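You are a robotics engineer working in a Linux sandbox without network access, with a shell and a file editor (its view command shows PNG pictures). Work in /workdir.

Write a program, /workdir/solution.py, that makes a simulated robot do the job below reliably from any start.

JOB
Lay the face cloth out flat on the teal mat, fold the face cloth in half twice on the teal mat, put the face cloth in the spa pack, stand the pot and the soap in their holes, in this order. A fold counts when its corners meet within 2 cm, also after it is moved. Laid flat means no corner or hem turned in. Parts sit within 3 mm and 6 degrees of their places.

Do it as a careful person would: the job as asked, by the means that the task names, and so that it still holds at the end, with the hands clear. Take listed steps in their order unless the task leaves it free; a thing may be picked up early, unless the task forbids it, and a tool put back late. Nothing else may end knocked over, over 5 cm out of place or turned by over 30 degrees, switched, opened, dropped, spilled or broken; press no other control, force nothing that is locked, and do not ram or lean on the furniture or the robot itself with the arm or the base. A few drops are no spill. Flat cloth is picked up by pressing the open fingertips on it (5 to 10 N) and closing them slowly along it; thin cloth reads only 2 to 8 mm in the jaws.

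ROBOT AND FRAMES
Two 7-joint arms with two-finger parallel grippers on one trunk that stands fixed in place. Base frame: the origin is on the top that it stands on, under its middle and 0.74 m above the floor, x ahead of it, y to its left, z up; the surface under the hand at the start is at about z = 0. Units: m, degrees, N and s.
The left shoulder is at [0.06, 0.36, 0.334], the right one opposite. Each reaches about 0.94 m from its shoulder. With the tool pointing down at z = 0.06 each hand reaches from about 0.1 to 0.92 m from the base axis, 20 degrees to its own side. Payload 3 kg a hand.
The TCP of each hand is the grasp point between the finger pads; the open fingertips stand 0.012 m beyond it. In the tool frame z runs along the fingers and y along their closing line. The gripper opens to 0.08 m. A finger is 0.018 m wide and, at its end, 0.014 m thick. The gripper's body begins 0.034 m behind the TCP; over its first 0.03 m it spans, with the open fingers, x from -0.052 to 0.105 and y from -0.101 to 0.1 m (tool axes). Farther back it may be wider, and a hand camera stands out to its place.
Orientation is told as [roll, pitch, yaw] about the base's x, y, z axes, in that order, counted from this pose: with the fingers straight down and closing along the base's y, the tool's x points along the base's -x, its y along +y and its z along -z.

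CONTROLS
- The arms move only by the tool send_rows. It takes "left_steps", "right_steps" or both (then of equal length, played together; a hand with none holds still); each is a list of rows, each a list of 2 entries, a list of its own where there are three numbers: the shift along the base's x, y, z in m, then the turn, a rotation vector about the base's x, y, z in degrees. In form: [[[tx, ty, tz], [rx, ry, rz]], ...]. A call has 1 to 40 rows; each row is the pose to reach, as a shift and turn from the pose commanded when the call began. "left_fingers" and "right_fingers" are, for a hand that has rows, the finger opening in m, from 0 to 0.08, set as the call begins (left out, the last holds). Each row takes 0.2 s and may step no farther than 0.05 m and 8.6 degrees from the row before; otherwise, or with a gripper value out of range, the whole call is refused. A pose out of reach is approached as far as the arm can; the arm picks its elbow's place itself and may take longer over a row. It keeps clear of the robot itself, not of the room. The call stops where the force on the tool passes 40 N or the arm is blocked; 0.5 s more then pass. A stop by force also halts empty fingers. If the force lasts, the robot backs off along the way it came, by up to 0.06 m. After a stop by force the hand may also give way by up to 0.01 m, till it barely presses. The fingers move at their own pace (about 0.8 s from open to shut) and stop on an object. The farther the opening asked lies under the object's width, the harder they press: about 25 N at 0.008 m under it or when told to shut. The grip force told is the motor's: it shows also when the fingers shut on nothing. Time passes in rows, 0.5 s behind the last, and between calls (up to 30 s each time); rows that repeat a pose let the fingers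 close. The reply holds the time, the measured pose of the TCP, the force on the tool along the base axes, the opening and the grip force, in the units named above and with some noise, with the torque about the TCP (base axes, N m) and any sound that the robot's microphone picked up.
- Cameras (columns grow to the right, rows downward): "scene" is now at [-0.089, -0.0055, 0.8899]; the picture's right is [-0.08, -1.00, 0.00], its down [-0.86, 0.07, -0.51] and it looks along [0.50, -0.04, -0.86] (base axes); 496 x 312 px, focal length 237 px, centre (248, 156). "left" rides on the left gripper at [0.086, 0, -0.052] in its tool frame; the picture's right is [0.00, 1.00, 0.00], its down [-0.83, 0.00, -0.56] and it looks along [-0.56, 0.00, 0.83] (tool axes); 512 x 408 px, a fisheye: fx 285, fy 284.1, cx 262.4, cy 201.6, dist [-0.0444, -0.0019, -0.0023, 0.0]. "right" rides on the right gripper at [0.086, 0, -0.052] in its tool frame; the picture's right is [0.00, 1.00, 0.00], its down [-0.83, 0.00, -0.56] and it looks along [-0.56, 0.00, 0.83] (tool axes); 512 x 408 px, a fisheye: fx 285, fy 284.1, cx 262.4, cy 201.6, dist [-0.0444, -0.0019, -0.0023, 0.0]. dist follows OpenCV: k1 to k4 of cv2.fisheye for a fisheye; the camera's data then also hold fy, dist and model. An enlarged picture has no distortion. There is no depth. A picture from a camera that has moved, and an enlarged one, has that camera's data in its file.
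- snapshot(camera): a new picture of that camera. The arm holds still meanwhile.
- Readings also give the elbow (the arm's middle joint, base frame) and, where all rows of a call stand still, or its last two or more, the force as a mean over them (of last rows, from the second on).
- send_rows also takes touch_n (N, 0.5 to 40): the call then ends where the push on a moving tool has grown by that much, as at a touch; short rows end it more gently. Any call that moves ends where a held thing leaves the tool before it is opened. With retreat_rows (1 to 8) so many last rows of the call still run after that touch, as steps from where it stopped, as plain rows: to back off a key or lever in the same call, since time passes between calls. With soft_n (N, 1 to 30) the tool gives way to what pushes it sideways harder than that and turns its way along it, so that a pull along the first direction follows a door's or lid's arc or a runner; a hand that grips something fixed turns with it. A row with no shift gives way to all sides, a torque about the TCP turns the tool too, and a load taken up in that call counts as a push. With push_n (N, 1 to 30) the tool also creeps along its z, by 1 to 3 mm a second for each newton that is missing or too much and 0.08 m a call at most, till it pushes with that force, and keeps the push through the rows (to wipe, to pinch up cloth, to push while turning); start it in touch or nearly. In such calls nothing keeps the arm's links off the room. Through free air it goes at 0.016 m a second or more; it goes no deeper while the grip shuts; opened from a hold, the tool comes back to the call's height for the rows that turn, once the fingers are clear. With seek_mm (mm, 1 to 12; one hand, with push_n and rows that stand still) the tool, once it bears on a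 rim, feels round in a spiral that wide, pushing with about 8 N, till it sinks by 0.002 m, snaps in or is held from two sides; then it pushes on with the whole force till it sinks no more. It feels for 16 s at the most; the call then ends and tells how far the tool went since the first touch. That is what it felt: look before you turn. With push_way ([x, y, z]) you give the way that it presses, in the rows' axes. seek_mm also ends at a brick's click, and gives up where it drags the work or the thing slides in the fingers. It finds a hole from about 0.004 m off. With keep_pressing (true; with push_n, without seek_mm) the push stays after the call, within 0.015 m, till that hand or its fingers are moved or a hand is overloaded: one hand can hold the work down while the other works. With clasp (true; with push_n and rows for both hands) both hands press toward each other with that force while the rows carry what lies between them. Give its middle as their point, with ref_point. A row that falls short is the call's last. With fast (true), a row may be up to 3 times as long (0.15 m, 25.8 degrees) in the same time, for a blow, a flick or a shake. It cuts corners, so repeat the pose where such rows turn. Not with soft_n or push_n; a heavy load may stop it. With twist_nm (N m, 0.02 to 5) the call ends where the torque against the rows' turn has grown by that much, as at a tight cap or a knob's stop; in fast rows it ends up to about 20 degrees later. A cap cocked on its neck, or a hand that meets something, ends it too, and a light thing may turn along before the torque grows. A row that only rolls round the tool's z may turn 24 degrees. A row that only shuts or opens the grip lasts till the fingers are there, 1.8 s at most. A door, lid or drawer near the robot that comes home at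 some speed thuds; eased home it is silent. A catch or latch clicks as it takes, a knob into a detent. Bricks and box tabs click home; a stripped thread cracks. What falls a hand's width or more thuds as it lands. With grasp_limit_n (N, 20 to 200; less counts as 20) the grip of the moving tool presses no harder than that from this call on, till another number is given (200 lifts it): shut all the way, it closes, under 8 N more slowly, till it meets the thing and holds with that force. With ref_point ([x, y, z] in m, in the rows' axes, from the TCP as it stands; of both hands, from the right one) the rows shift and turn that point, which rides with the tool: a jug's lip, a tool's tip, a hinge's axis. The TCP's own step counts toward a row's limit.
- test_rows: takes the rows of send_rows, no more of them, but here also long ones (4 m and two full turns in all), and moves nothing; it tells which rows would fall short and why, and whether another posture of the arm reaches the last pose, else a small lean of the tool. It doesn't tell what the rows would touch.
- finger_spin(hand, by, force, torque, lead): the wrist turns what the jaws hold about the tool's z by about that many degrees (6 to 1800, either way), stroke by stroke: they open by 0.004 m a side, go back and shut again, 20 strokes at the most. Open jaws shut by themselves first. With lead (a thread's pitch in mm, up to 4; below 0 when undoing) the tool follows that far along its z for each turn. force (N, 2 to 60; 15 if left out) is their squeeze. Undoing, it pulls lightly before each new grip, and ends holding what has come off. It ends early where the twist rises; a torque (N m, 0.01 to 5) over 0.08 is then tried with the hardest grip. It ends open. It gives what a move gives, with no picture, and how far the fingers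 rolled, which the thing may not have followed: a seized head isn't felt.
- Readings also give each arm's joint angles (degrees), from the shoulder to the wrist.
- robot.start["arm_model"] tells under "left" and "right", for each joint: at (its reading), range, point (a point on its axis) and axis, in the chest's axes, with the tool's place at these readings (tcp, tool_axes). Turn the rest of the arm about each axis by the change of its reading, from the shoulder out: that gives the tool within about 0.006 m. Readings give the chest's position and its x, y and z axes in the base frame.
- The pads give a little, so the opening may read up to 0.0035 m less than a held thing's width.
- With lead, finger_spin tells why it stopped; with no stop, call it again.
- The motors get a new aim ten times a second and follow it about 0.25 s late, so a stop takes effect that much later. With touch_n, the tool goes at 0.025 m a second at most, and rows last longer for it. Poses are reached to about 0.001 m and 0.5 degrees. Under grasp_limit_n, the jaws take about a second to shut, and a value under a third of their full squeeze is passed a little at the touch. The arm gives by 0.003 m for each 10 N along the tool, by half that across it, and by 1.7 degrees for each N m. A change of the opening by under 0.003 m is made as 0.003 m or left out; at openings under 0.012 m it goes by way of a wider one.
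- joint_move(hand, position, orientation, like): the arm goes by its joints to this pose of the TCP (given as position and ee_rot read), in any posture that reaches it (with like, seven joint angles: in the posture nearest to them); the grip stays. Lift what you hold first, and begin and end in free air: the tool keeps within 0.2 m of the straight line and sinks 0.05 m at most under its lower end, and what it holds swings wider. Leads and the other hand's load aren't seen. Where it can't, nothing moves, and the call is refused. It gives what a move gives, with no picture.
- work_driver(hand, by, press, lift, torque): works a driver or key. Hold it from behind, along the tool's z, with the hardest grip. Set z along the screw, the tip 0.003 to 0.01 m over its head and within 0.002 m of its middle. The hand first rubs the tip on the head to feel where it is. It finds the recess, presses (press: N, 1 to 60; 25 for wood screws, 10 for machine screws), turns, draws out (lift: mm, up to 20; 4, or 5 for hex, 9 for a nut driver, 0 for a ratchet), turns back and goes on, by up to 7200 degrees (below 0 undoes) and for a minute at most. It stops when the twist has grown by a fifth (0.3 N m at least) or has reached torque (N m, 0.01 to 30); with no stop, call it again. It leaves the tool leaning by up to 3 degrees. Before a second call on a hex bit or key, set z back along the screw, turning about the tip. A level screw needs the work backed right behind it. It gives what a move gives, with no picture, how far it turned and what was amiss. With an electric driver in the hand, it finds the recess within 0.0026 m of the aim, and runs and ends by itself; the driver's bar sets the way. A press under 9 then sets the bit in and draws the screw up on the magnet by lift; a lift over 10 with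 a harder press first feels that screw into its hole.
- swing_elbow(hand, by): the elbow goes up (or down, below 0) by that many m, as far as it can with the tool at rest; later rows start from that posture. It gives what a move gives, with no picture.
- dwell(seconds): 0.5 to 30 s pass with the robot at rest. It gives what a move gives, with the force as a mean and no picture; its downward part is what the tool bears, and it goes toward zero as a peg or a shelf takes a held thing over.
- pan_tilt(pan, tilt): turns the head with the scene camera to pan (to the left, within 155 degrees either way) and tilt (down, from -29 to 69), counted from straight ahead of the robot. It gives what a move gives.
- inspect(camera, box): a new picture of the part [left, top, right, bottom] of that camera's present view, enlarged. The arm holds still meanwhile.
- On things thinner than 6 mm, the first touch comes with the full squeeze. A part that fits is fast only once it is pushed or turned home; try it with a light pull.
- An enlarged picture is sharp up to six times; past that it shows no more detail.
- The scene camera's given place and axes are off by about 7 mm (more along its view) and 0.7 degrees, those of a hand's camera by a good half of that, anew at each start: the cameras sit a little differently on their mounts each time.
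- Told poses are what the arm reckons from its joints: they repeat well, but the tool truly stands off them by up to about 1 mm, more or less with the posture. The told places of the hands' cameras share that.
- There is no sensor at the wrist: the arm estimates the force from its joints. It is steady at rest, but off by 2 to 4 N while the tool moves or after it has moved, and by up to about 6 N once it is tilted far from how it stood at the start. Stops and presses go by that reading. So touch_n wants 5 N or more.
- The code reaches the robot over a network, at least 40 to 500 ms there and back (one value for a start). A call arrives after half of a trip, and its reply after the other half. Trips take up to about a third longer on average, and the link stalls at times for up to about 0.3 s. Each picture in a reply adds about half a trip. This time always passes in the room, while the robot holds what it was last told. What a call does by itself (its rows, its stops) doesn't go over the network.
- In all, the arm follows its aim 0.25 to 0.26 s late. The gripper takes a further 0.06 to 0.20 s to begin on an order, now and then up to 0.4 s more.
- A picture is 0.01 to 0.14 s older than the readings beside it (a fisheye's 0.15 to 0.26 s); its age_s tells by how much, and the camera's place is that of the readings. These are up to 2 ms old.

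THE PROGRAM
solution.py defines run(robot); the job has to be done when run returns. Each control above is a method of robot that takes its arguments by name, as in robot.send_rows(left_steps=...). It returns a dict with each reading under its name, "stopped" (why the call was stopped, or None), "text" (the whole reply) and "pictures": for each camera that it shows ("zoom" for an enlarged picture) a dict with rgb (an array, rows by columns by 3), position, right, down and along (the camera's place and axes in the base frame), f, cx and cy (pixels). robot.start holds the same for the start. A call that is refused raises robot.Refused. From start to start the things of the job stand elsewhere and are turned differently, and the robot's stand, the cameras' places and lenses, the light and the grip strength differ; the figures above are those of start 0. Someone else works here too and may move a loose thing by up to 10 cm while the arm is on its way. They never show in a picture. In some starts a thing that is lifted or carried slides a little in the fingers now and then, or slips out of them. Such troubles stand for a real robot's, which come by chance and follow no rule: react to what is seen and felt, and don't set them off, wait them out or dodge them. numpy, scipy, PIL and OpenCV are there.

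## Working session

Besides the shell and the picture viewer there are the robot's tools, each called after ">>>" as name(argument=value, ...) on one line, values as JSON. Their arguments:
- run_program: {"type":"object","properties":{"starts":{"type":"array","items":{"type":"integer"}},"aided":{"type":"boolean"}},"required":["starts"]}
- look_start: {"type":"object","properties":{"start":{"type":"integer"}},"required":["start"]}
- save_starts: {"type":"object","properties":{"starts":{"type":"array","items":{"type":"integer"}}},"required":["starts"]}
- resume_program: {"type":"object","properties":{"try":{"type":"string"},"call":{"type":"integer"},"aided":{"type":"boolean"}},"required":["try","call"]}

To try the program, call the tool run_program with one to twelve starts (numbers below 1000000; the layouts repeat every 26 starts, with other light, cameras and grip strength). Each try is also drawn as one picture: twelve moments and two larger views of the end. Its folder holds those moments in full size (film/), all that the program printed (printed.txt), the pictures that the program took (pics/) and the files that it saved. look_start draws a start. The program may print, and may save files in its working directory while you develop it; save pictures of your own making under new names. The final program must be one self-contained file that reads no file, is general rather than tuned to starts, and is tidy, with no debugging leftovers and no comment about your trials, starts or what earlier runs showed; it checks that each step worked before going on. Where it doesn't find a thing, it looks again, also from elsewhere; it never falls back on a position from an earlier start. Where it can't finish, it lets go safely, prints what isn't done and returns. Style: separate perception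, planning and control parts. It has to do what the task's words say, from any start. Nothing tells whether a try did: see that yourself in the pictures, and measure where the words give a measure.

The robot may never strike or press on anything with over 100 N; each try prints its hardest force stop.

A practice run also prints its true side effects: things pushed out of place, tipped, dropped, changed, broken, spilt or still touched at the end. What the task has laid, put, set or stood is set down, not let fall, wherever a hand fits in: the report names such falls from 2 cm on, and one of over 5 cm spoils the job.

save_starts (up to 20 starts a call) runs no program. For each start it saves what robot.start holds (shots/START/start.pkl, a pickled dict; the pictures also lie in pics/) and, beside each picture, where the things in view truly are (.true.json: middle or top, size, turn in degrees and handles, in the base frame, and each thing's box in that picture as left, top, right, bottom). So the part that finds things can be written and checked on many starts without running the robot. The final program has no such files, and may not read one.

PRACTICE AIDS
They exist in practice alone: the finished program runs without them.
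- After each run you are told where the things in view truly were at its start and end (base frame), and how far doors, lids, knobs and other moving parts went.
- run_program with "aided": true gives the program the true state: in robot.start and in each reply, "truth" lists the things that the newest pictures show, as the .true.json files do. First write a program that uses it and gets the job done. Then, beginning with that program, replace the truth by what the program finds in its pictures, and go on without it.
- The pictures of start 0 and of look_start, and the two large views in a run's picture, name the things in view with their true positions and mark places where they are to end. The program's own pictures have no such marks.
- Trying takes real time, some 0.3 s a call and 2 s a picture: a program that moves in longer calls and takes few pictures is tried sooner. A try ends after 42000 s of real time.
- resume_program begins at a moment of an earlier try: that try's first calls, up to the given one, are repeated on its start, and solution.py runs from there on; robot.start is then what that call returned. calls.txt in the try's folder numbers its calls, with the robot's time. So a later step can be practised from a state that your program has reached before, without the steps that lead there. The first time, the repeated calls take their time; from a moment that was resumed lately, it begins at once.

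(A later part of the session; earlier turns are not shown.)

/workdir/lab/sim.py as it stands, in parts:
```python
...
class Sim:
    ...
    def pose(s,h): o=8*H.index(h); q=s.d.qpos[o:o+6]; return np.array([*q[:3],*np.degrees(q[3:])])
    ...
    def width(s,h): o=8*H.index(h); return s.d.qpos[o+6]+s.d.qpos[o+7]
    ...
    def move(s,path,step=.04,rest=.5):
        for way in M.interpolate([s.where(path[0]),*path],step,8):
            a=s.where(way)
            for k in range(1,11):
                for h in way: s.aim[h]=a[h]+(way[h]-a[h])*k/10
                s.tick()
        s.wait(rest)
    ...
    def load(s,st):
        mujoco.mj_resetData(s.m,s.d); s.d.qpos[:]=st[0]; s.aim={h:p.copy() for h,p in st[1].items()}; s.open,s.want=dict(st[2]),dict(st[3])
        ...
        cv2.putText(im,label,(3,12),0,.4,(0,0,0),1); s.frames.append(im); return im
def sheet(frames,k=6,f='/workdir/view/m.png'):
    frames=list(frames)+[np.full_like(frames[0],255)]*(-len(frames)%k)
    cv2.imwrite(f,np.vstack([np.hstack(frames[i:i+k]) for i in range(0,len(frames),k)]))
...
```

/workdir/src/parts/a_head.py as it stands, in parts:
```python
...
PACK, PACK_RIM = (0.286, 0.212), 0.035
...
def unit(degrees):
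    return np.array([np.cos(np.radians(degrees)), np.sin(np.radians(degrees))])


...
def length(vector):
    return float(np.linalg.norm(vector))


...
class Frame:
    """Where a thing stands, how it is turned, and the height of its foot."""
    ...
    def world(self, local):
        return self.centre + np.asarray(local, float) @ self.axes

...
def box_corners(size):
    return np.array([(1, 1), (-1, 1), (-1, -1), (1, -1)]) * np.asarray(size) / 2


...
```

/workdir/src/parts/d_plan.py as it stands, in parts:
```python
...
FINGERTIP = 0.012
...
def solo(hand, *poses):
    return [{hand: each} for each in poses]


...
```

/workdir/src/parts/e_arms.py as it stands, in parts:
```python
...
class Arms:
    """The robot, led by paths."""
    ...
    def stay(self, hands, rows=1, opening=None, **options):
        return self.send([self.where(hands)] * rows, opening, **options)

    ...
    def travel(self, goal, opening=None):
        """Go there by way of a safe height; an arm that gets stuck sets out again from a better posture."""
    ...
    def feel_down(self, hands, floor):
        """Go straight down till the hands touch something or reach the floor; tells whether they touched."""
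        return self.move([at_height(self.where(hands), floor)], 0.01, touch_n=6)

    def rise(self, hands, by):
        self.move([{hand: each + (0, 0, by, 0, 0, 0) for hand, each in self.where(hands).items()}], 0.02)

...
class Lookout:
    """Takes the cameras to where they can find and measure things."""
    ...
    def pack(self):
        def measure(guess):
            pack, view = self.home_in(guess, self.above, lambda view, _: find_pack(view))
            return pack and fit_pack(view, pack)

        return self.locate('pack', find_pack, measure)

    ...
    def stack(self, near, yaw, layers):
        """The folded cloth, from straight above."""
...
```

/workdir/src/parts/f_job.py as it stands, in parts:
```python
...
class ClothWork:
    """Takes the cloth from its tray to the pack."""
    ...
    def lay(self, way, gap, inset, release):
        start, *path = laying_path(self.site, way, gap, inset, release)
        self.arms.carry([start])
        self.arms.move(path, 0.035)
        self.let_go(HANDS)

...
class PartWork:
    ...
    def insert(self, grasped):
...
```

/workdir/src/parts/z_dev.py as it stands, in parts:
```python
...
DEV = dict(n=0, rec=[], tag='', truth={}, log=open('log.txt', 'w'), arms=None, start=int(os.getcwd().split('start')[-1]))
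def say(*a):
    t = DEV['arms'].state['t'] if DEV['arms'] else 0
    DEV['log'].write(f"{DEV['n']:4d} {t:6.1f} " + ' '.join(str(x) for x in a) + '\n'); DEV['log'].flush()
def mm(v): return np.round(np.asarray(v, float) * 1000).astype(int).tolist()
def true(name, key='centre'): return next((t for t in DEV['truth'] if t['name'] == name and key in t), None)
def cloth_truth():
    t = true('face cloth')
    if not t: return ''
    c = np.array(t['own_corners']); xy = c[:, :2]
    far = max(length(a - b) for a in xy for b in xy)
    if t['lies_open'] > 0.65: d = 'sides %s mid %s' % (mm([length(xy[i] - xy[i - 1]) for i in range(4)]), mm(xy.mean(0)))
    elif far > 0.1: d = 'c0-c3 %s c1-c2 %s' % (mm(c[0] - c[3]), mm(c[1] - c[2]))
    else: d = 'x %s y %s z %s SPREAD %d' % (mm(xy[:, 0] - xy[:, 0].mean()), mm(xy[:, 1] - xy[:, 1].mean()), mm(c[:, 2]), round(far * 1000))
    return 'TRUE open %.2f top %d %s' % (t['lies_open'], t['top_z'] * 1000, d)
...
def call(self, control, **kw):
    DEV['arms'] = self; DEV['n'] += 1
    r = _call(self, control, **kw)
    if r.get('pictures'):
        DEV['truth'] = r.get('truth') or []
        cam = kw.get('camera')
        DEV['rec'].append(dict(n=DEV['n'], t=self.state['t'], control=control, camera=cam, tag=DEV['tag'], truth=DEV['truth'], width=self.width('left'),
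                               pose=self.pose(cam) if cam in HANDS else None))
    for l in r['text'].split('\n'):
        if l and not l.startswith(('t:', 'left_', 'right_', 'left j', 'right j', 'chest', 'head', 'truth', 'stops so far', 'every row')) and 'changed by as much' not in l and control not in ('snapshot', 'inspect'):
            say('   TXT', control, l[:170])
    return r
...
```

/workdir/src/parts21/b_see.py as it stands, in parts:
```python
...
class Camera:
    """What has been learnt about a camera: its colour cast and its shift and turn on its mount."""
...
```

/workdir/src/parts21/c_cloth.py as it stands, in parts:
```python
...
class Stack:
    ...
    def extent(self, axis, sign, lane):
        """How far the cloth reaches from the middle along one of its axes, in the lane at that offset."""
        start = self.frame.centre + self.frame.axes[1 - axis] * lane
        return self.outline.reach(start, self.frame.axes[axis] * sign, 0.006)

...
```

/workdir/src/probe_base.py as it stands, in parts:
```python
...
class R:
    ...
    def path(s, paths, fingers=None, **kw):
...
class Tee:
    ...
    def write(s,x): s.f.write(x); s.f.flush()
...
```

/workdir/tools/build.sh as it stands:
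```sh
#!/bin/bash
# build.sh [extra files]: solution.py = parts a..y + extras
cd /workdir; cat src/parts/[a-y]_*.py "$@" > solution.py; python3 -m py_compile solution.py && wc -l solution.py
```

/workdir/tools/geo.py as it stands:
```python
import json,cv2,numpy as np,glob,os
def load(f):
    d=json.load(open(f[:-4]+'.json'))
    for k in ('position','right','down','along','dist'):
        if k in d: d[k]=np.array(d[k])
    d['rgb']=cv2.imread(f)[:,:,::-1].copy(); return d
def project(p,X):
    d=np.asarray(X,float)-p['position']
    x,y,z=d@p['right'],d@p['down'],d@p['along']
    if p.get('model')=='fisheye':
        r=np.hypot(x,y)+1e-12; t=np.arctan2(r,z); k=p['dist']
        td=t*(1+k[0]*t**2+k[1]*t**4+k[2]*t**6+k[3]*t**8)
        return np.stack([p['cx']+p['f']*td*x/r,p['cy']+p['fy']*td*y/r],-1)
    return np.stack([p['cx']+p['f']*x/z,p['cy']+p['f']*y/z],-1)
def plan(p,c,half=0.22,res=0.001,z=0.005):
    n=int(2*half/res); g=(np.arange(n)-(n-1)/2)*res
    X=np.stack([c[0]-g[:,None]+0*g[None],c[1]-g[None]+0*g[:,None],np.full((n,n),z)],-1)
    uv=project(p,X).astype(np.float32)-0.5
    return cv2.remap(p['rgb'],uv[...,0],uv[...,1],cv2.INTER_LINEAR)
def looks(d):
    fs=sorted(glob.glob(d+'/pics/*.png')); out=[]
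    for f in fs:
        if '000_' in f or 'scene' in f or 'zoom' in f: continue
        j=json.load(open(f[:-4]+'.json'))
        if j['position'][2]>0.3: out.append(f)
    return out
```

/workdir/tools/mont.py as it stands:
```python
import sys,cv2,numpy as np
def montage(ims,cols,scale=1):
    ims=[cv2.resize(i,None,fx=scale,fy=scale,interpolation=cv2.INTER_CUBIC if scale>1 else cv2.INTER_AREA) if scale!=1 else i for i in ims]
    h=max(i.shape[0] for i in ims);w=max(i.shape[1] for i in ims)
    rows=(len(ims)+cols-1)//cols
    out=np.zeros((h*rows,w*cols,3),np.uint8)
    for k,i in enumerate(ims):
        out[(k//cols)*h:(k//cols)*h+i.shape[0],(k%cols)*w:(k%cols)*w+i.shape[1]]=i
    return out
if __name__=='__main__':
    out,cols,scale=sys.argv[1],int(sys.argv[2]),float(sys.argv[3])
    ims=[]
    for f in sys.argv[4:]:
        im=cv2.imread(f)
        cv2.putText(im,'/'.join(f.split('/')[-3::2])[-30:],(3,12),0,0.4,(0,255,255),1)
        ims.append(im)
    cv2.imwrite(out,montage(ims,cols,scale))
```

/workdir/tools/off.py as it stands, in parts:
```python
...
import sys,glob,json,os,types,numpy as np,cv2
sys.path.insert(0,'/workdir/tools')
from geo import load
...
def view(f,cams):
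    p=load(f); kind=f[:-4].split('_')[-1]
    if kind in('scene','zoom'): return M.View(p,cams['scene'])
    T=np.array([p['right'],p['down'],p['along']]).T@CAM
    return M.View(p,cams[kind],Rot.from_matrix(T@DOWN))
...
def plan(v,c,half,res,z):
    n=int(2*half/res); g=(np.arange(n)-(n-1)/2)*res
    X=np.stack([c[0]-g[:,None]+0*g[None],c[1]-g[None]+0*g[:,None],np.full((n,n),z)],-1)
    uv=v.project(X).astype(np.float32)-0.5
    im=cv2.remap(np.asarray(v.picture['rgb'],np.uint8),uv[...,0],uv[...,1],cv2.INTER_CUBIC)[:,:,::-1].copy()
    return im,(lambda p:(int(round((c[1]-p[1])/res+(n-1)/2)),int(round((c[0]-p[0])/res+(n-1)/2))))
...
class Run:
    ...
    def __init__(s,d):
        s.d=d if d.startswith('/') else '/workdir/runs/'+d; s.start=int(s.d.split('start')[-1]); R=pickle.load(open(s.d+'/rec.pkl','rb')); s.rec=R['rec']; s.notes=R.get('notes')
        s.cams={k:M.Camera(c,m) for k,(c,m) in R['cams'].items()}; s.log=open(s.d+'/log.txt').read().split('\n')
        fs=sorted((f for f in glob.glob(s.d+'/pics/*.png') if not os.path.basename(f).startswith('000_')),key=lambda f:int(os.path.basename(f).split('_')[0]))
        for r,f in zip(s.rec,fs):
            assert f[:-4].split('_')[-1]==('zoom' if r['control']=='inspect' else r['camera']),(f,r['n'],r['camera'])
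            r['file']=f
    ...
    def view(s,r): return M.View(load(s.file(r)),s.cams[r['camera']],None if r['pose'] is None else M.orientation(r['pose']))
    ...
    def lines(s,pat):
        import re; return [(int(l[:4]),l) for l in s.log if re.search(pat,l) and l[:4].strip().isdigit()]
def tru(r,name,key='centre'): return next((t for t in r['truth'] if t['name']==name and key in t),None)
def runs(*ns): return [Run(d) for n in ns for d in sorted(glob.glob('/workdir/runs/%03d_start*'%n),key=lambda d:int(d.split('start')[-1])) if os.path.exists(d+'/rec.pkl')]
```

```bash
cd /workdir; cat > src/xr.py <<'E'


# ---- resumed experiments ----
import fcntl, re
def pop():
    with open('/workdir/queue.txt', 'r+') as f:
        fcntl.flock(f, fcntl.LOCK_EX); lines = [l for l in f.read().split('\n') if l.strip()]
        i = next(i for i, l in enumerate(lines) if int(l.split('|')[0].split('start')[-1]) == DEV['start'])
        line = lines.pop(i); f.seek(0); f.truncate(); f.write('\n'.join(lines) + '\n')
    return [s.strip() for s in line.split('|', 1)]
def _run(robot):
    global A, LO, CW
    src, code = pop(); say('VAR', src, code)
    A = Arms(robot); LO = Lookout(A); CW = ClothWork(A, LO); DEV['arms'] = A
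    for k, (c, m) in pickle.load(open('/workdir/runs/%s/rec.pkl' % src, 'rb'))['cams'].items(): A.cameras[k] = Camera(c, m)
    log = open('/workdir/runs/%s/log.txt' % src).read()
    def parse(name):
        x, y, a = map(float, re.search(name + r' \[(\S+), (\S+)\] (\S+)', log).groups()); return Frame(np.array([x, y]) / 1000, a)
    LO.mat, CW.pack, CW.tray = parse('mat'), parse('pack'), parse('tray'); LO.last_seen['pack'] = CW.pack
    (x, y) = LO.mat.centre; CW.site = np.array([x, np.clip(CW.pack.world(box_corners(PACK))[:, 1].min() - 0.195, y - 0.02, y + 0.01)])
    exec(open('/workdir/src/lab.py').read(), globals())
    try: exec(code, globals())
    except Setback: pass
E
cat > src/lab.py <<'E'
ORDER = [1, 2, 3, 0]; FILM = False
def layers(tag):
    t = true('face cloth')
    if not t: return say('LAY', tag, 'unseen')
    q = np.array(t['own_corners'])[ORDER]; at = q[1, :2].copy(); q[:, :2] -= at
    say('LAY %-8s top %2d at %s x %s y %s z %s S %d w %.1f g %.0f' % (tag, t['top_z'] * 1000, mm(at), mm(q[:, 0]), mm(q[:, 1]), mm(q[:, 2]),
        round(1000 * max(length((a - b)[:2]) for a in q for b in q)), A.width('left') * 1000, A.state['left_grip_force']))
def post(point, yaw=125, dist=0.17, z=0.075):
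    global FILM
    A.travel({'right': pose(point - unit(yaw) * dist, z, yaw, -42)}, 0.08); FILM = True
    A.make_way_for = lambda hands: None
def watch(tag):
    if FILM:
        DEV['tag'] = tag; A.call('snapshot', camera='right'); layers(tag)
def square():
    s = LO.stack(CW.site + (0.01, -0.075), 0, 4); layers('before'); return s
def after(near, yaw=0, tag='RESULT'):
    s = LO.stack(near, yaw, 4); layers(tag); return s
def go(*poses, step=0.025, tag=None, **k):
    A.move(solo('left', *poses), step, **k)
    if tag: watch(tag)
def grab(p, opening, push):
    A.travel({'left': np.array([*p[:2], 0.065, *p[3:]])}, opening)
    A.feel_down(['left'], FINGERTIP + 0.003)
    A.stay(['left'], 4, push_n=push); say('pressed', mm(A.pose('left')[:3])); watch('pressed')
    A.stay(['left'], 1, 0, push_n=push)
    if A.state['left_grip_force'] < 12:
        say('stalled', A.width('left')); A.rise(['left'], 0.002); A.stay(['left'], 2, 0)
    say('shut', mm(A.pose('left')[:3]), 'w %.1f' % (A.width('left') * 1000)); watch('shut')
    return A.pose('left')
def base_transfer(film=True):
    s = square(); f = s.frame
    if film: post(f.world((0.04, -0.03)))
    inset, lane = 0.046, 0.012; start = inset - s.extent(1, -1, lane)
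    P = lambda y, z: pose(f.world((lane, y)), z, f.yaw)
    grab(P(start, 0), 0.08, 12)
    go(P(start, 0.06), tag='up60'); go(P(start + .06, .14), P(start + .07, .22), tag='up220'); end = inset - 0.054
    go(P(.08, .145), tag='145'); go(P(.06, .12), tag='120'); go(P(.035, .09), tag='90'); go(P(end + .015, .06), tag='60'); go(P(end, .046), tag='46')
    A.stay(['left'], 1, 0.08); watch('open'); after(f.centre)
def tent(at=(0, 0), turn=0, opening=0.08, push=12, lift=0.15, press=0.0, film=True):
    s = square(); f = s.frame
    if film: post(f.world((0.04, -0.03)))
    p = grab(pose(f.world(at), 0, f.yaw + turn), opening, push)
    up = lambda dz: p + (0, 0, dz, 0, 0, 0)
    go(up(0.03), tag='up30'); go(up(lift), tag='up'); go(up(0.05), tag='down50'); go(up(0.025), step=0.01, tag='down25'); go(up(press), step=0.01, tag='down')
    A.stay(['left'], 2, 0.08); watch('open'); after(f.centre)
E
cat > tools/film.py <<'E'
"""film.py RUN...: the watcher's pictures of resumed tries, one row each."""
import sys; sys.path.insert(0,'/workdir/tools')
from off import *
import glob
rows=[]; W=int(os.environ.get('W',6))
for n in map(int,sys.argv[1:]):
  for R in runs(n):
    ims=[]
    for r in R.rec:
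        if r['camera']=='right' and r['control']=='snapshot':
            im=cv2.imread(r['file'])[::-1,::-1]; im=im[60:330,96:416]
            im=np.clip((im.astype(float)-15)*1.25,0,255).astype(np.uint8); im=cv2.resize(im,None,fx=1.15,fy=1.15,interpolation=cv2.INTER_CUBIC)
            cv2.putText(im,'%d %s'%(n,r['tag']),(3,14),0,0.5,(0,255,255),1); ims.append(im)
    z=[r for r in R.rec if r['control']=='inspect' and tru(r,'face cloth')]
    for r in z[-1:]:
        t=tru(r,'face cloth'); im,px=plan(R.view(r),np.array(t['centre'][:2]),0.105,0.0007,0.018)
        for i,q in enumerate(t['own_corners']): cv2.circle(im,px(q),2,(0,255,255),-1); cv2.putText(im,'%d'%i,px(q),0,0.4,(0,255,255),1)
        ims.append(im)
    rows+=ims+[np.zeros((1,1,3),np.uint8)]*(-len(ims)%W)
cv2.imwrite('/workdir/view/m.png',montage(rows,W))
E
cat > tools/lay.sh <<'E'
#!/bin/bash
# lay.sh FIRST LAST [pattern]
cd /workdir/runs; for n in $(seq $1 $2); do for d in $(printf %03d $n)_start*; do grep -E "${3:-VAR|LAY|SETBACK|ERROR|Error|END|shut|stalled|pressed \[}" $d/log.txt | cut -c13-200 | sed "s/^VAR/== $n/"; done; done
E
chmod +x tools/lay.sh
cat > queue.txt <<'E'
022_start2 | base_transfer()
022_start2 | tent()
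022_start2 | tent(turn=-90)
E
tools/build.sh src/parts/z_dev.py src/xr.py
```

```text
1703 solution.py
```

>>> resume_program(try="022_start2", call=98, aided=true)

```text
start 2: the program ran to its end; ended at 202 s after 31 calls; force stops 0; side effects: spa tray was pushed out of place; picture: runs/023_start2/film.png
truly, at the start (base frame, m): face cloth middle [0.415, -0.277, 0.018], its own corners [[0.288, -0.312, 0.016], [0.457, -0.397, 0.007], [0.533, -0.265, 0.007], [0.367, -0.152, 0.011]], 40% lying open; teal mat top [0.5, -0.06, 0.0], turned 90.0 degrees; spa pack top [0.545, 0.489, 0.004], turned -81.0 degrees; spa pack middle [0.551, 0.451, 0.018], turned -81.0 degrees; night cream pot middle [0.418, 0.243, 0.016], turned 101.0 degrees; boxed soap middle [0.347, 0.32, 0.014], turned -52.0 degrees; face cloth tray middle [0.416, -0.276, 0.02], turned 64.0 degrees
truly, at the end (base frame, m): face cloth middle [0.509, -0.121, 0.014], its own corners [[0.575, -0.184, 0.021], [0.559, -0.193, 0.003], [0.577, -0.196, 0.003], [0.577, -0.205, 0.014]], 28% lying open; teal mat top [0.5, -0.06, 0.0], turned 90.0 degrees; spa pack top [0.545, 0.489, 0.004], turned -81.0 degrees; spa pack middle [0.551, 0.451, 0.018], turned -81.0 degrees; night cream pot middle [0.418, 0.243, 0.016], turned 101.0 degrees; boxed soap middle [0.347, 0.32, 0.014], turned -52.0 degrees; face cloth tray middle [0.388, -0.363, 0.02], turned 64.0 degrees
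```

```bash
cd /workdir; ls runs | tail -3; tools/lay.sh 23 23
```

```text
022_start8
022_start9
023_start2
== 23 022_start2 base_transfer()
LAY before   top 41 at [586, -176] x [-11, 0, -2, -7] y [0, 0, -21, 0] z [3, 6, 16, 21] S 23 w 69.3 g 0
pressed [522, -144, 23]
LAY pressed  top 41 at [586, -177] x [-11, 0, -2, -7] y [0, 0, -21, 1] z [3, 6, 11, 20] S 23 w 80.1 g 0
shut [523, -144, 24] w 19.6
LAY shut     top 51 at [583, -169] x [-12, 0, -7, -7] y [6, 0, -18, 1] z [3, 19, 10, 40] S 25 w 19.6 g 25
LAY up60     top 76 at [578, -167] x [-12, 0, -8, -6] y [7, 0, -18, 2] z [29, 45, 37, 66] S 25 w 17.8 g 20
LAY up220    top 244 at [585, -96] x [-12, 0, -7, -6] y [8, 0, -18, 2] z [196, 212, 205, 233] S 26 w 17.8 g 20
LAY 145      top 169 at [587, -56] x [-12, 0, -7, -5] y [8, 0, -18, 3] z [121, 137, 130, 158] S 26 w 17.8 g 20
LAY 120      top 144 at [586, -75] x [-12, 0, -7, -6] y [8, 0, -18, 2] z [96, 112, 104, 133] S 26 w 17.8 g 20
LAY 90       top 114 at [585, -99] x [-13, 0, -8, -6] y [7, 0, -19, 2] z [65, 81, 74, 102] S 26 w 17.8 g 20
LAY 60       top 84 at [582, -128] x [-12, 0, -7, -6] y [8, 0, -18, 2] z [36, 51, 44, 73] S 26 w 17.8 g 20
LAY 46       top 71 at [582, -143] x [-12, 0, -7, -6] y [7, 0, -18, 2] z [23, 39, 31, 60] S 25 w 17.8 g 20
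LAY open     top 65 at [572, -186] x [-9, 0, -3, 1] y [7, 0, -9, 19] z [5, 16, 27, 61] S 28 w 79.4 g 0
LAY RESULT   top 35 at [577, -196] x [-18, 0, 0, -2] y [3, 0, -9, 12] z [3, 3, 14, 21] S 22 w 79.4 g 0
END real 381 s
```

```bash
cd /workdir; cat queue.txt; ls runs | tail -3; python3 tools/film.py 23; cat runs/023_start2/calls.txt | tail -35 | head -8
```

```text
022_start2 | tent()
022_start2 | tent(turn=-90)
022_start8
022_start9
023_start2
95 171.3 s send_rows
96 172.3 s dwell
97 172.4 s snapshot
98 172.7 s inspect
99 173.5 s send_rows
100 174.6 s dwell
101 174.7 s snapshot
102 174.9 s inspectTraceback (most recent call last):
  File "/workdir/tools/film.py", line 7, in <module>
    for R in runs(n):
             ~~~~^^^
  File "/workdir/tools/off.py", line 40, in runs
    def runs(*ns): return [Run(d) for n in ns for d in sorted(glob.glob('/workdir/runs/%03d_start*'%n),key=lambda d:int(d.split('start')[-1])) if os.path.exists(d+'/rec.pkl')]
                           ~~~^^^
  File "/workdir/tools/off.py", line 32, in __init__
    assert f[:-4].split('_')[-1]==('zoom' if r['control']=='inspect' else r['camera']),(f,r['n'],r['camera'])
           ^^^^^^^^^^^^^^^^^^^^^^^^^^^^^^^^^^^^^^^^^^^^^^^^^^^^^^^^^^^^^^^^^^^^^^^^^^^
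AssertionError: ('/workdir/runs/023_start2/pics/123_zoom.png', 3, 'left')
```

View /workdir/view/m.png

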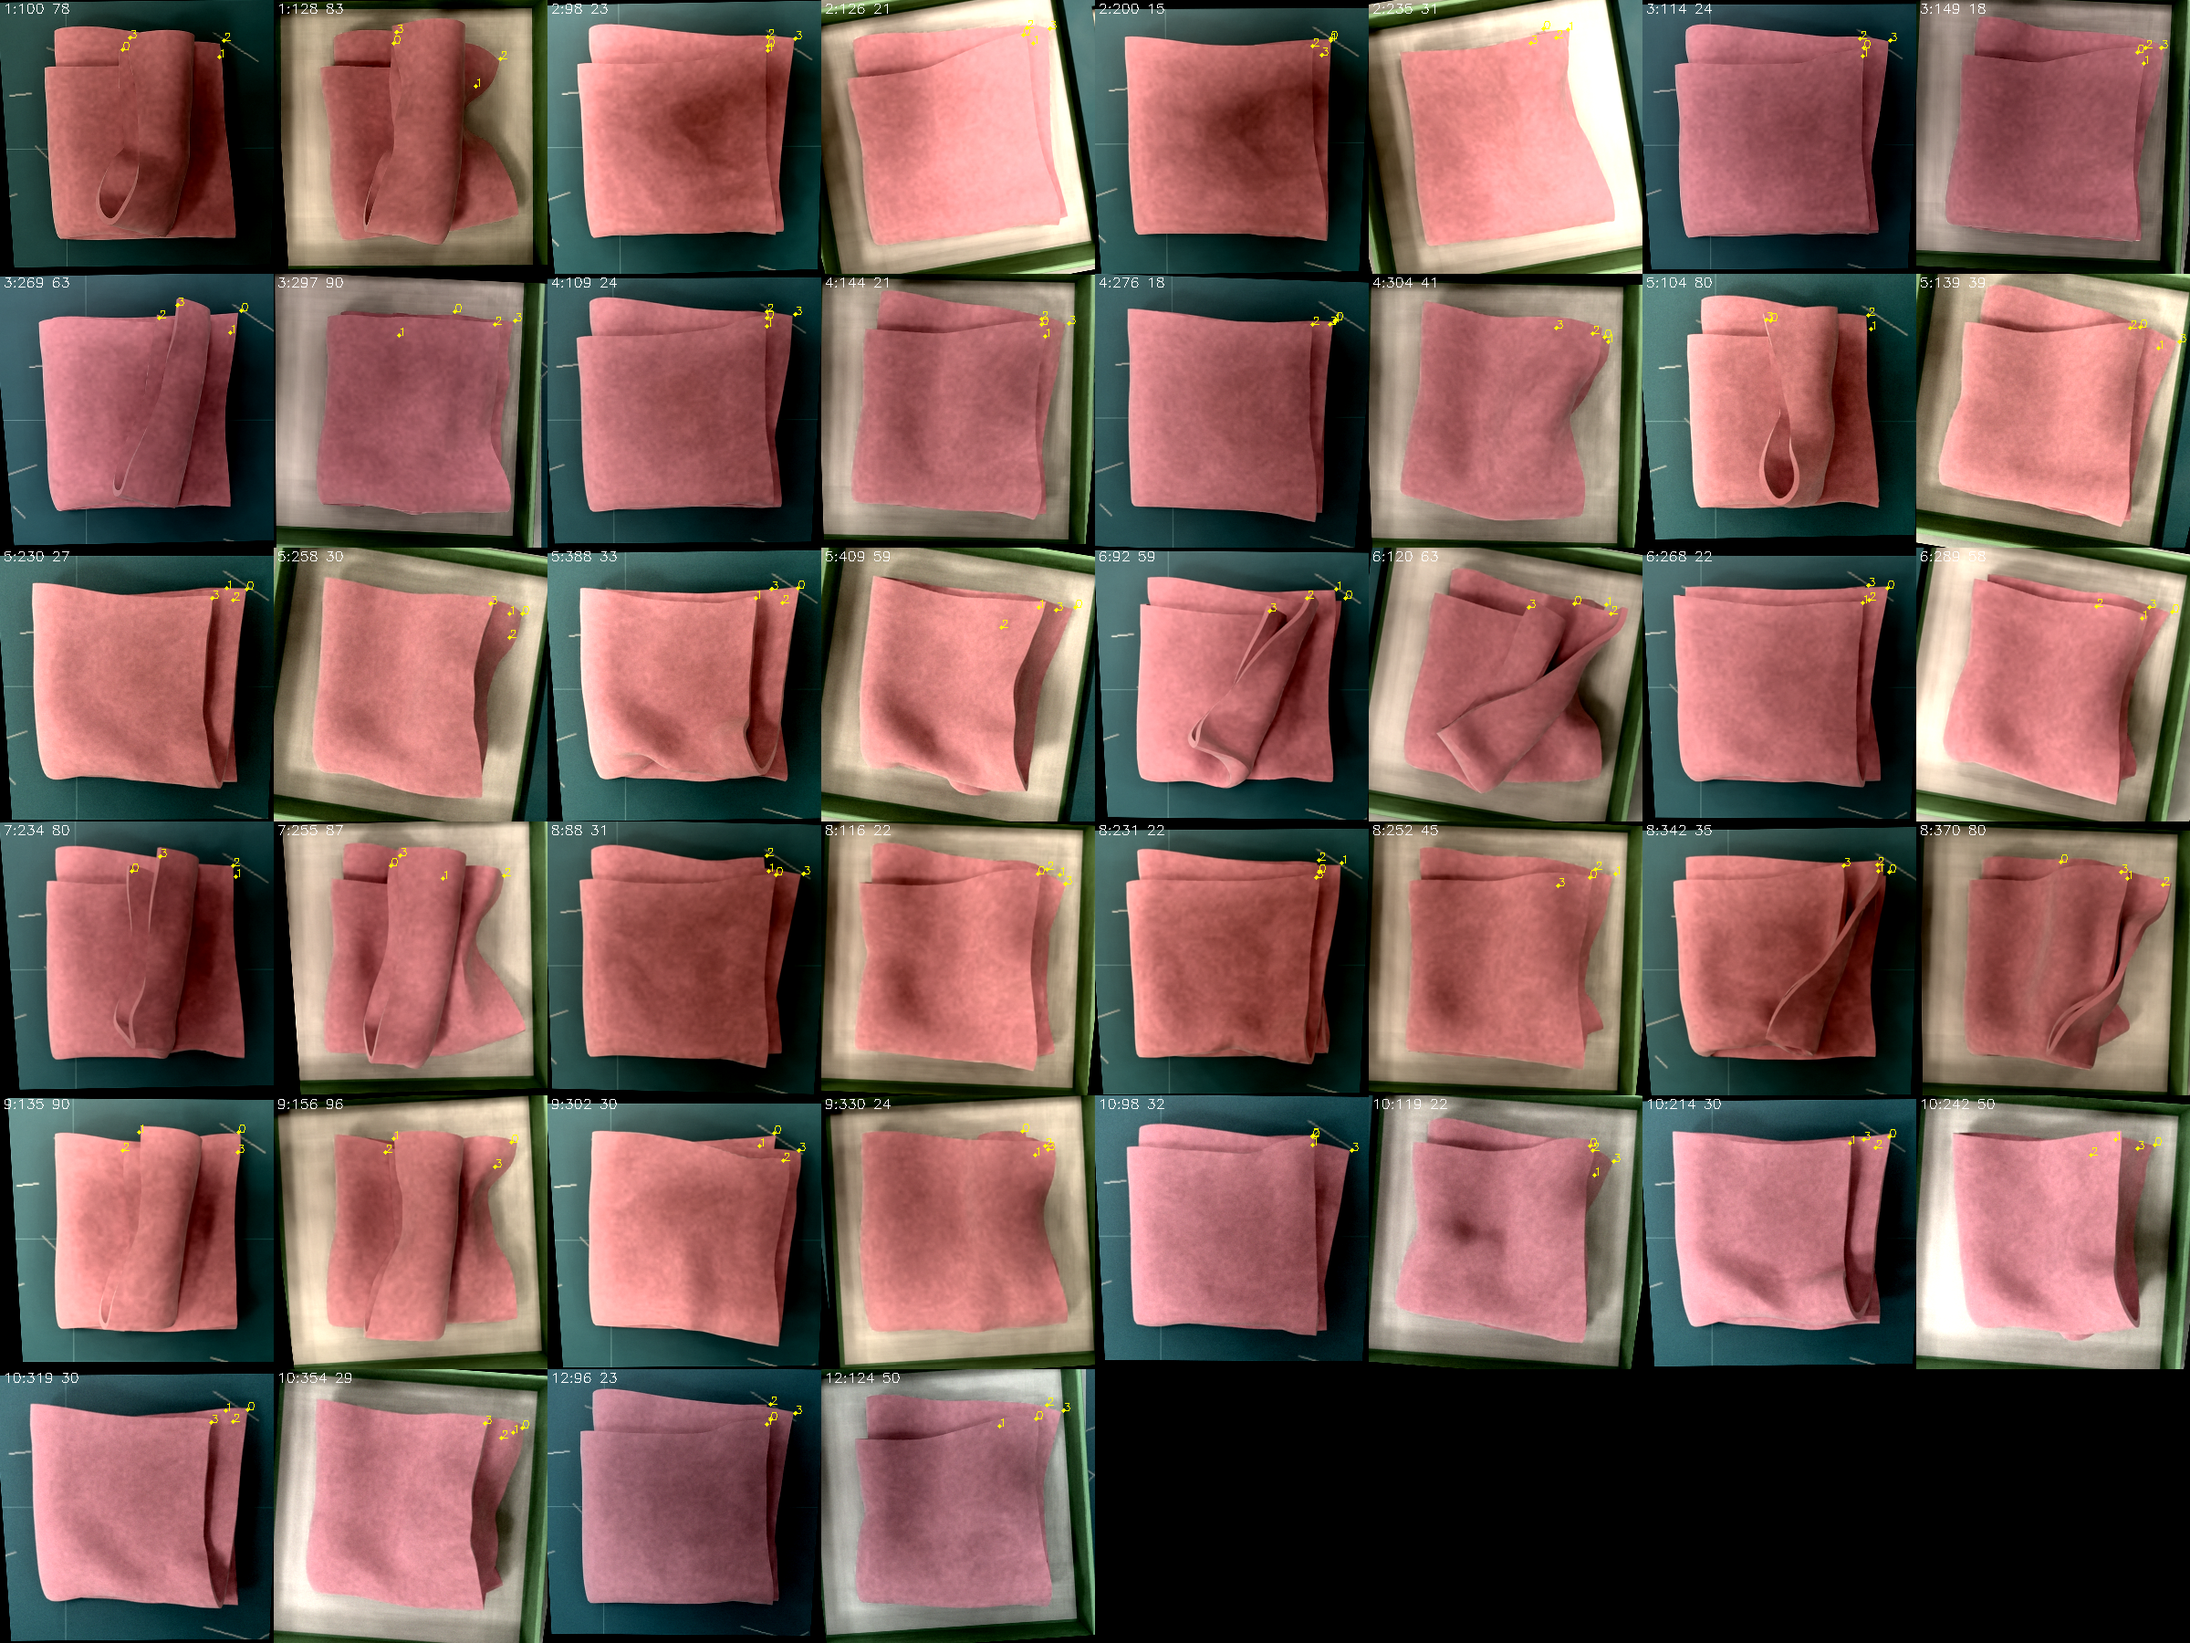

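```bash
cd /workdir; ls runs/023_start2/pics/*.png | xargs -n1 basename | tr '\n' ' '; python3 - <<'E'
s=open('tools/off.py').read()
s=s.replace("        for r,f in zip(s.rec,fs):","        if 'VAR 0' in s.log[0]: fs=fs[-len(s.rec):]\n        for r,f in zip(s.rec,fs):")
open('tools/off.py','w').write(s)
E
rm view/m.png; python3 tools/film.py 23
```

```text
123_zoom.png 126_left.png 127_zoom.png 133_right.png 135_right.png 137_right.png 140_right.png 142_right.png 144_right.png 146_right.png 148_right.png 150_right.png 152_right.png 156_left.png 157_zoom.png 
```

View /workdir/view/m.png

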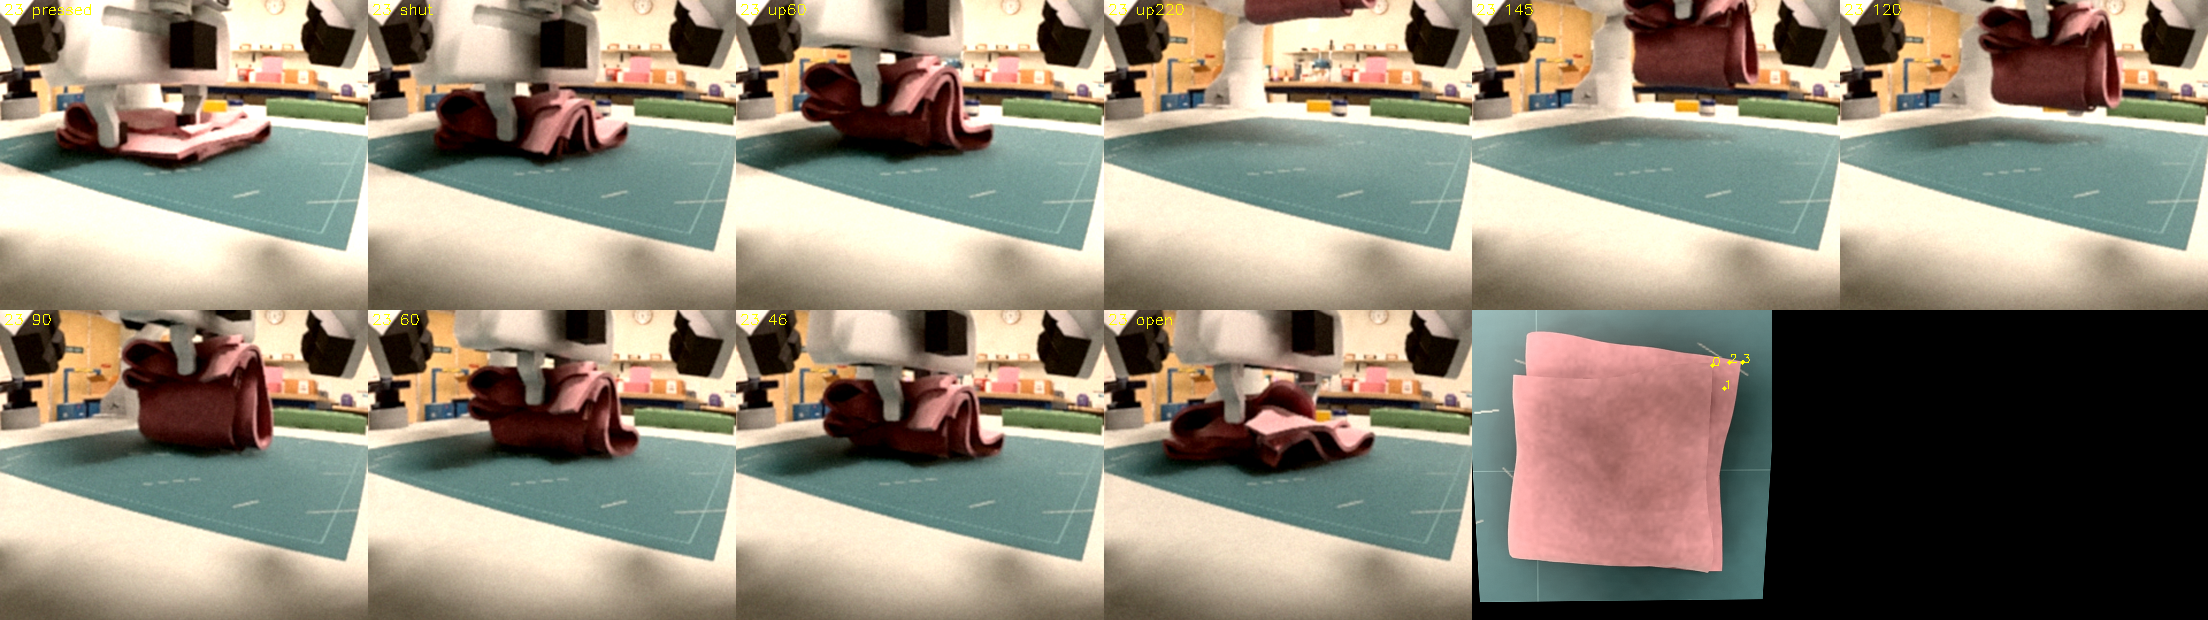

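>>> resume_program(try="022_start2", call=98, aided=true)

```text
start 2: the program ran to its end; ended at 202 s after 27 calls; force stops 0; side effects: spa tray was pushed out of place; picture: runs/024_start2/film.png
truly, at the start (base frame, m): face cloth middle [0.415, -0.277, 0.018], its own corners [[0.288, -0.312, 0.016], [0.457, -0.397, 0.007], [0.533, -0.265, 0.007], [0.367, -0.152, 0.011]], 40% lying open; teal mat top [0.5, -0.06, 0.0], turned 90.0 degrees; spa pack top [0.545, 0.489, 0.004], turned -81.0 degrees; spa pack middle [0.551, 0.451, 0.018], turned -81.0 degrees; night cream pot middle [0.418, 0.243, 0.016], turned 101.0 degrees; boxed soap middle [0.347, 0.32, 0.014], turned -52.0 degrees; face cloth tray middle [0.416, -0.276, 0.02], turned 64.0 degrees
truly, at the end (base frame, m): face cloth middle [0.512, -0.116, 0.013], its own corners [[0.584, -0.176, 0.02], [0.576, -0.178, 0.003], [0.588, -0.182, 0.004], [0.587, -0.202, 0.013]], 28% lying open; teal mat top [0.5, -0.06, 0.0], turned 90.0 degrees; spa pack top [0.545, 0.489, 0.004], turned -81.0 degrees; spa pack middle [0.551, 0.451, 0.018], turned -81.0 degrees; night cream pot middle [0.418, 0.243, 0.016], turned 101.0 degrees; boxed soap middle [0.347, 0.32, 0.014], turned -52.0 degrees; face cloth tray middle [0.388, -0.363, 0.02], turned 64.0 degrees
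```

>>> resume_program(try="022_start2", call=98, aided=true)

```text
start 2: the program ran to its end; ended at 207 s after 27 calls; force stops 0; side effects: spa tray was pushed out of place; picture: runs/025_start2/film.png
truly, at the start (base frame, m): face cloth middle [0.415, -0.277, 0.018], its own corners [[0.288, -0.312, 0.016], [0.457, -0.397, 0.007], [0.533, -0.265, 0.007], [0.367, -0.152, 0.011]], 40% lying open; teal mat top [0.5, -0.06, 0.0], turned 90.0 degrees; spa pack top [0.545, 0.489, 0.004], turned -81.0 degrees; spa pack middle [0.551, 0.451, 0.018], turned -81.0 degrees; night cream pot middle [0.418, 0.243, 0.016], turned 101.0 degrees; boxed soap middle [0.347, 0.32, 0.014], turned -52.0 degrees; face cloth tray middle [0.416, -0.276, 0.02], turned 64.0 degrees
truly, at the end (base frame, m): face cloth middle [0.509, -0.117, 0.016], its own corners [[0.575, -0.179, 0.02], [0.569, -0.179, 0.003], [0.58, -0.18, 0.005], [0.586, -0.199, 0.016]], 26% lying open; teal mat top [0.5, -0.06, 0.0], turned 90.0 degrees; spa pack top [0.545, 0.489, 0.004], turned -81.0 degrees; spa pack middle [0.551, 0.451, 0.018], turned -81.0 degrees; night cream pot middle [0.418, 0.243, 0.016], turned 101.0 degrees; boxed soap middle [0.347, 0.32, 0.014], turned -52.0 degrees; face cloth tray middle [0.388, -0.363, 0.02], turned 64.0 degrees
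```

```bash
cd /workdir; ls -ld --time-style=full-iso runs/02[45]*/solution.py runs/02[45]*/log.txt; tools/lay.sh 24 25; python3 tools/film.py 24 25
```

```text
-rw-r--r-- 1 agent agent  1623 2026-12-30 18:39:28.670965647 +0000 runs/024_start2/log.txt
-rw-r--r-- 1 agent agent 78492 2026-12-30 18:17:38.527024484 +0000 runs/024_start2/solution.py
-rw-r--r-- 1 agent agent  1625 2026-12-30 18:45:19.734984335 +0000 runs/025_start2/log.txt
-rw-r--r-- 1 agent agent 78492 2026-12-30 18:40:19.826963350 +0000 runs/025_start2/solution.py
== 24 022_start2 tent()
LAY before   top 41 at [586, -176] x [-11, 0, -2, -7] y [0, 0, -21, 0] z [3, 6, 16, 21] S 23 w 69.3 g 0
pressed [512, -112, 25]
LAY pressed  top 39 at [587, -176] x [-11, 0, -2, -9] y [0, 0, -21, -1] z [3, 6, 17, 21] S 23 w 79.8 g 0
shut [512, -114, 26] w 21.0
LAY shut     top 51 at [586, -154] x [-11, 0, -5, -9] y [1, 0, -22, -1] z [3, 5, 13, 19] S 24 w 21.0 g 25
LAY up30     top 72 at [586, -137] x [-10, 0, -4, -9] y [5, 0, -26, -9] z [3, 5, 5, 31] S 32 w 19.2 g 21
LAY up       top 199 at [585, -146] x [-10, 0, -1, -7] y [16, 0, -17, -6] z [122, 133, 125, 159] S 34 w 19.2 g 21
LAY down50   top 99 at [585, -145] x [-11, 0, -1, -7] y [16, 0, -16, -6] z [22, 32, 23, 58] S 34 w 19.2 g 21
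LAY down25   top 75 at [588, -139] x [-13, 0, -2, -11] y [7, 0, -21, -12] z [3, 8, 4, 34] S 30 w 19.2 g 21
LAY down     top 55 at [590, -149] x [-14, 0, -1, -7] y [3, 0, -21, 8] z [2, 5, 11, 23] S 30 w 18.9 g 20
LAY open     top 36 at [589, -179] x [-13, 0, -1, -5] y [3, 0, -21, 6] z [3, 4, 13, 20] S 27 w 79.8 g 0
LAY RESULT   top 35 at [588, -182] x [-12, 0, -1, -4] y [4, 0, -20, 6] z [3, 4, 13, 20] S 26 w 80.1 g 0
END real 294 s
== 25 022_start2 tent(turn=-90)
LAY before   top 41 at [586, -176] x [-11, 0, -2, -7] y [0, 0, -21, 0] z [3, 6, 16, 21] S 23 w 69.3 g 0
pressed [511, -112, 25]
LAY pressed  top 45 at [586, -178] x [-10, 0, -2, -5] y [0, 0, -20, 4] z [3, 6, 17, 22] S 24 w 79.8 g 0
shut [511, -112, 26] w 19.6
LAY shut     top 49 at [566, -172] x [-12, 0, 3, -2] y [-1, 0, -19, 21] z [3, 6, 16, 26] S 40 w 19.6 g 25
LAY up30     top 70 at [554, -171] x [-14, 0, 10, 7] y [-1, 0, -19, 17] z [3, 3, 10, 22] S 36 w 18.5 g 22
LAY up       top 195 at [535, -174] x [-10, 0, 20, 25] y [1, 0, -18, 18] z [117, 114, 126, 146] S 39 w 18.5 g 22
LAY down50   top 95 at [534, -174] x [-9, 0, 20, 27] y [1, 0, -18, 18] z [17, 14, 25, 47] S 40 w 18.5 g 22
LAY down25   top 70 at [549, -175] x [-11, 0, 10, 12] y [0, 0, -18, 19] z [3, 3, 8, 23] S 37 w 18.5 g 22
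LAY down     top 55 at [557, -176] x [-11, 0, 10, 8] y [0, 0, -17, 21] z [3, 3, 13, 26] S 38 w 18.2 g 21
LAY open     top 53 at [578, -180] x [-11, 0, 6, -4] y [1, 0, -19, 1] z [3, 5, 17, 21] S 26 w 79.8 g 0
LAY RESULT   top 52 at [580, -180] x [-11, 0, 6, -5] y [1, 0, -19, 1] z [3, 5, 16, 20] S 26 w 80.1 g 0
END real 296 s
```

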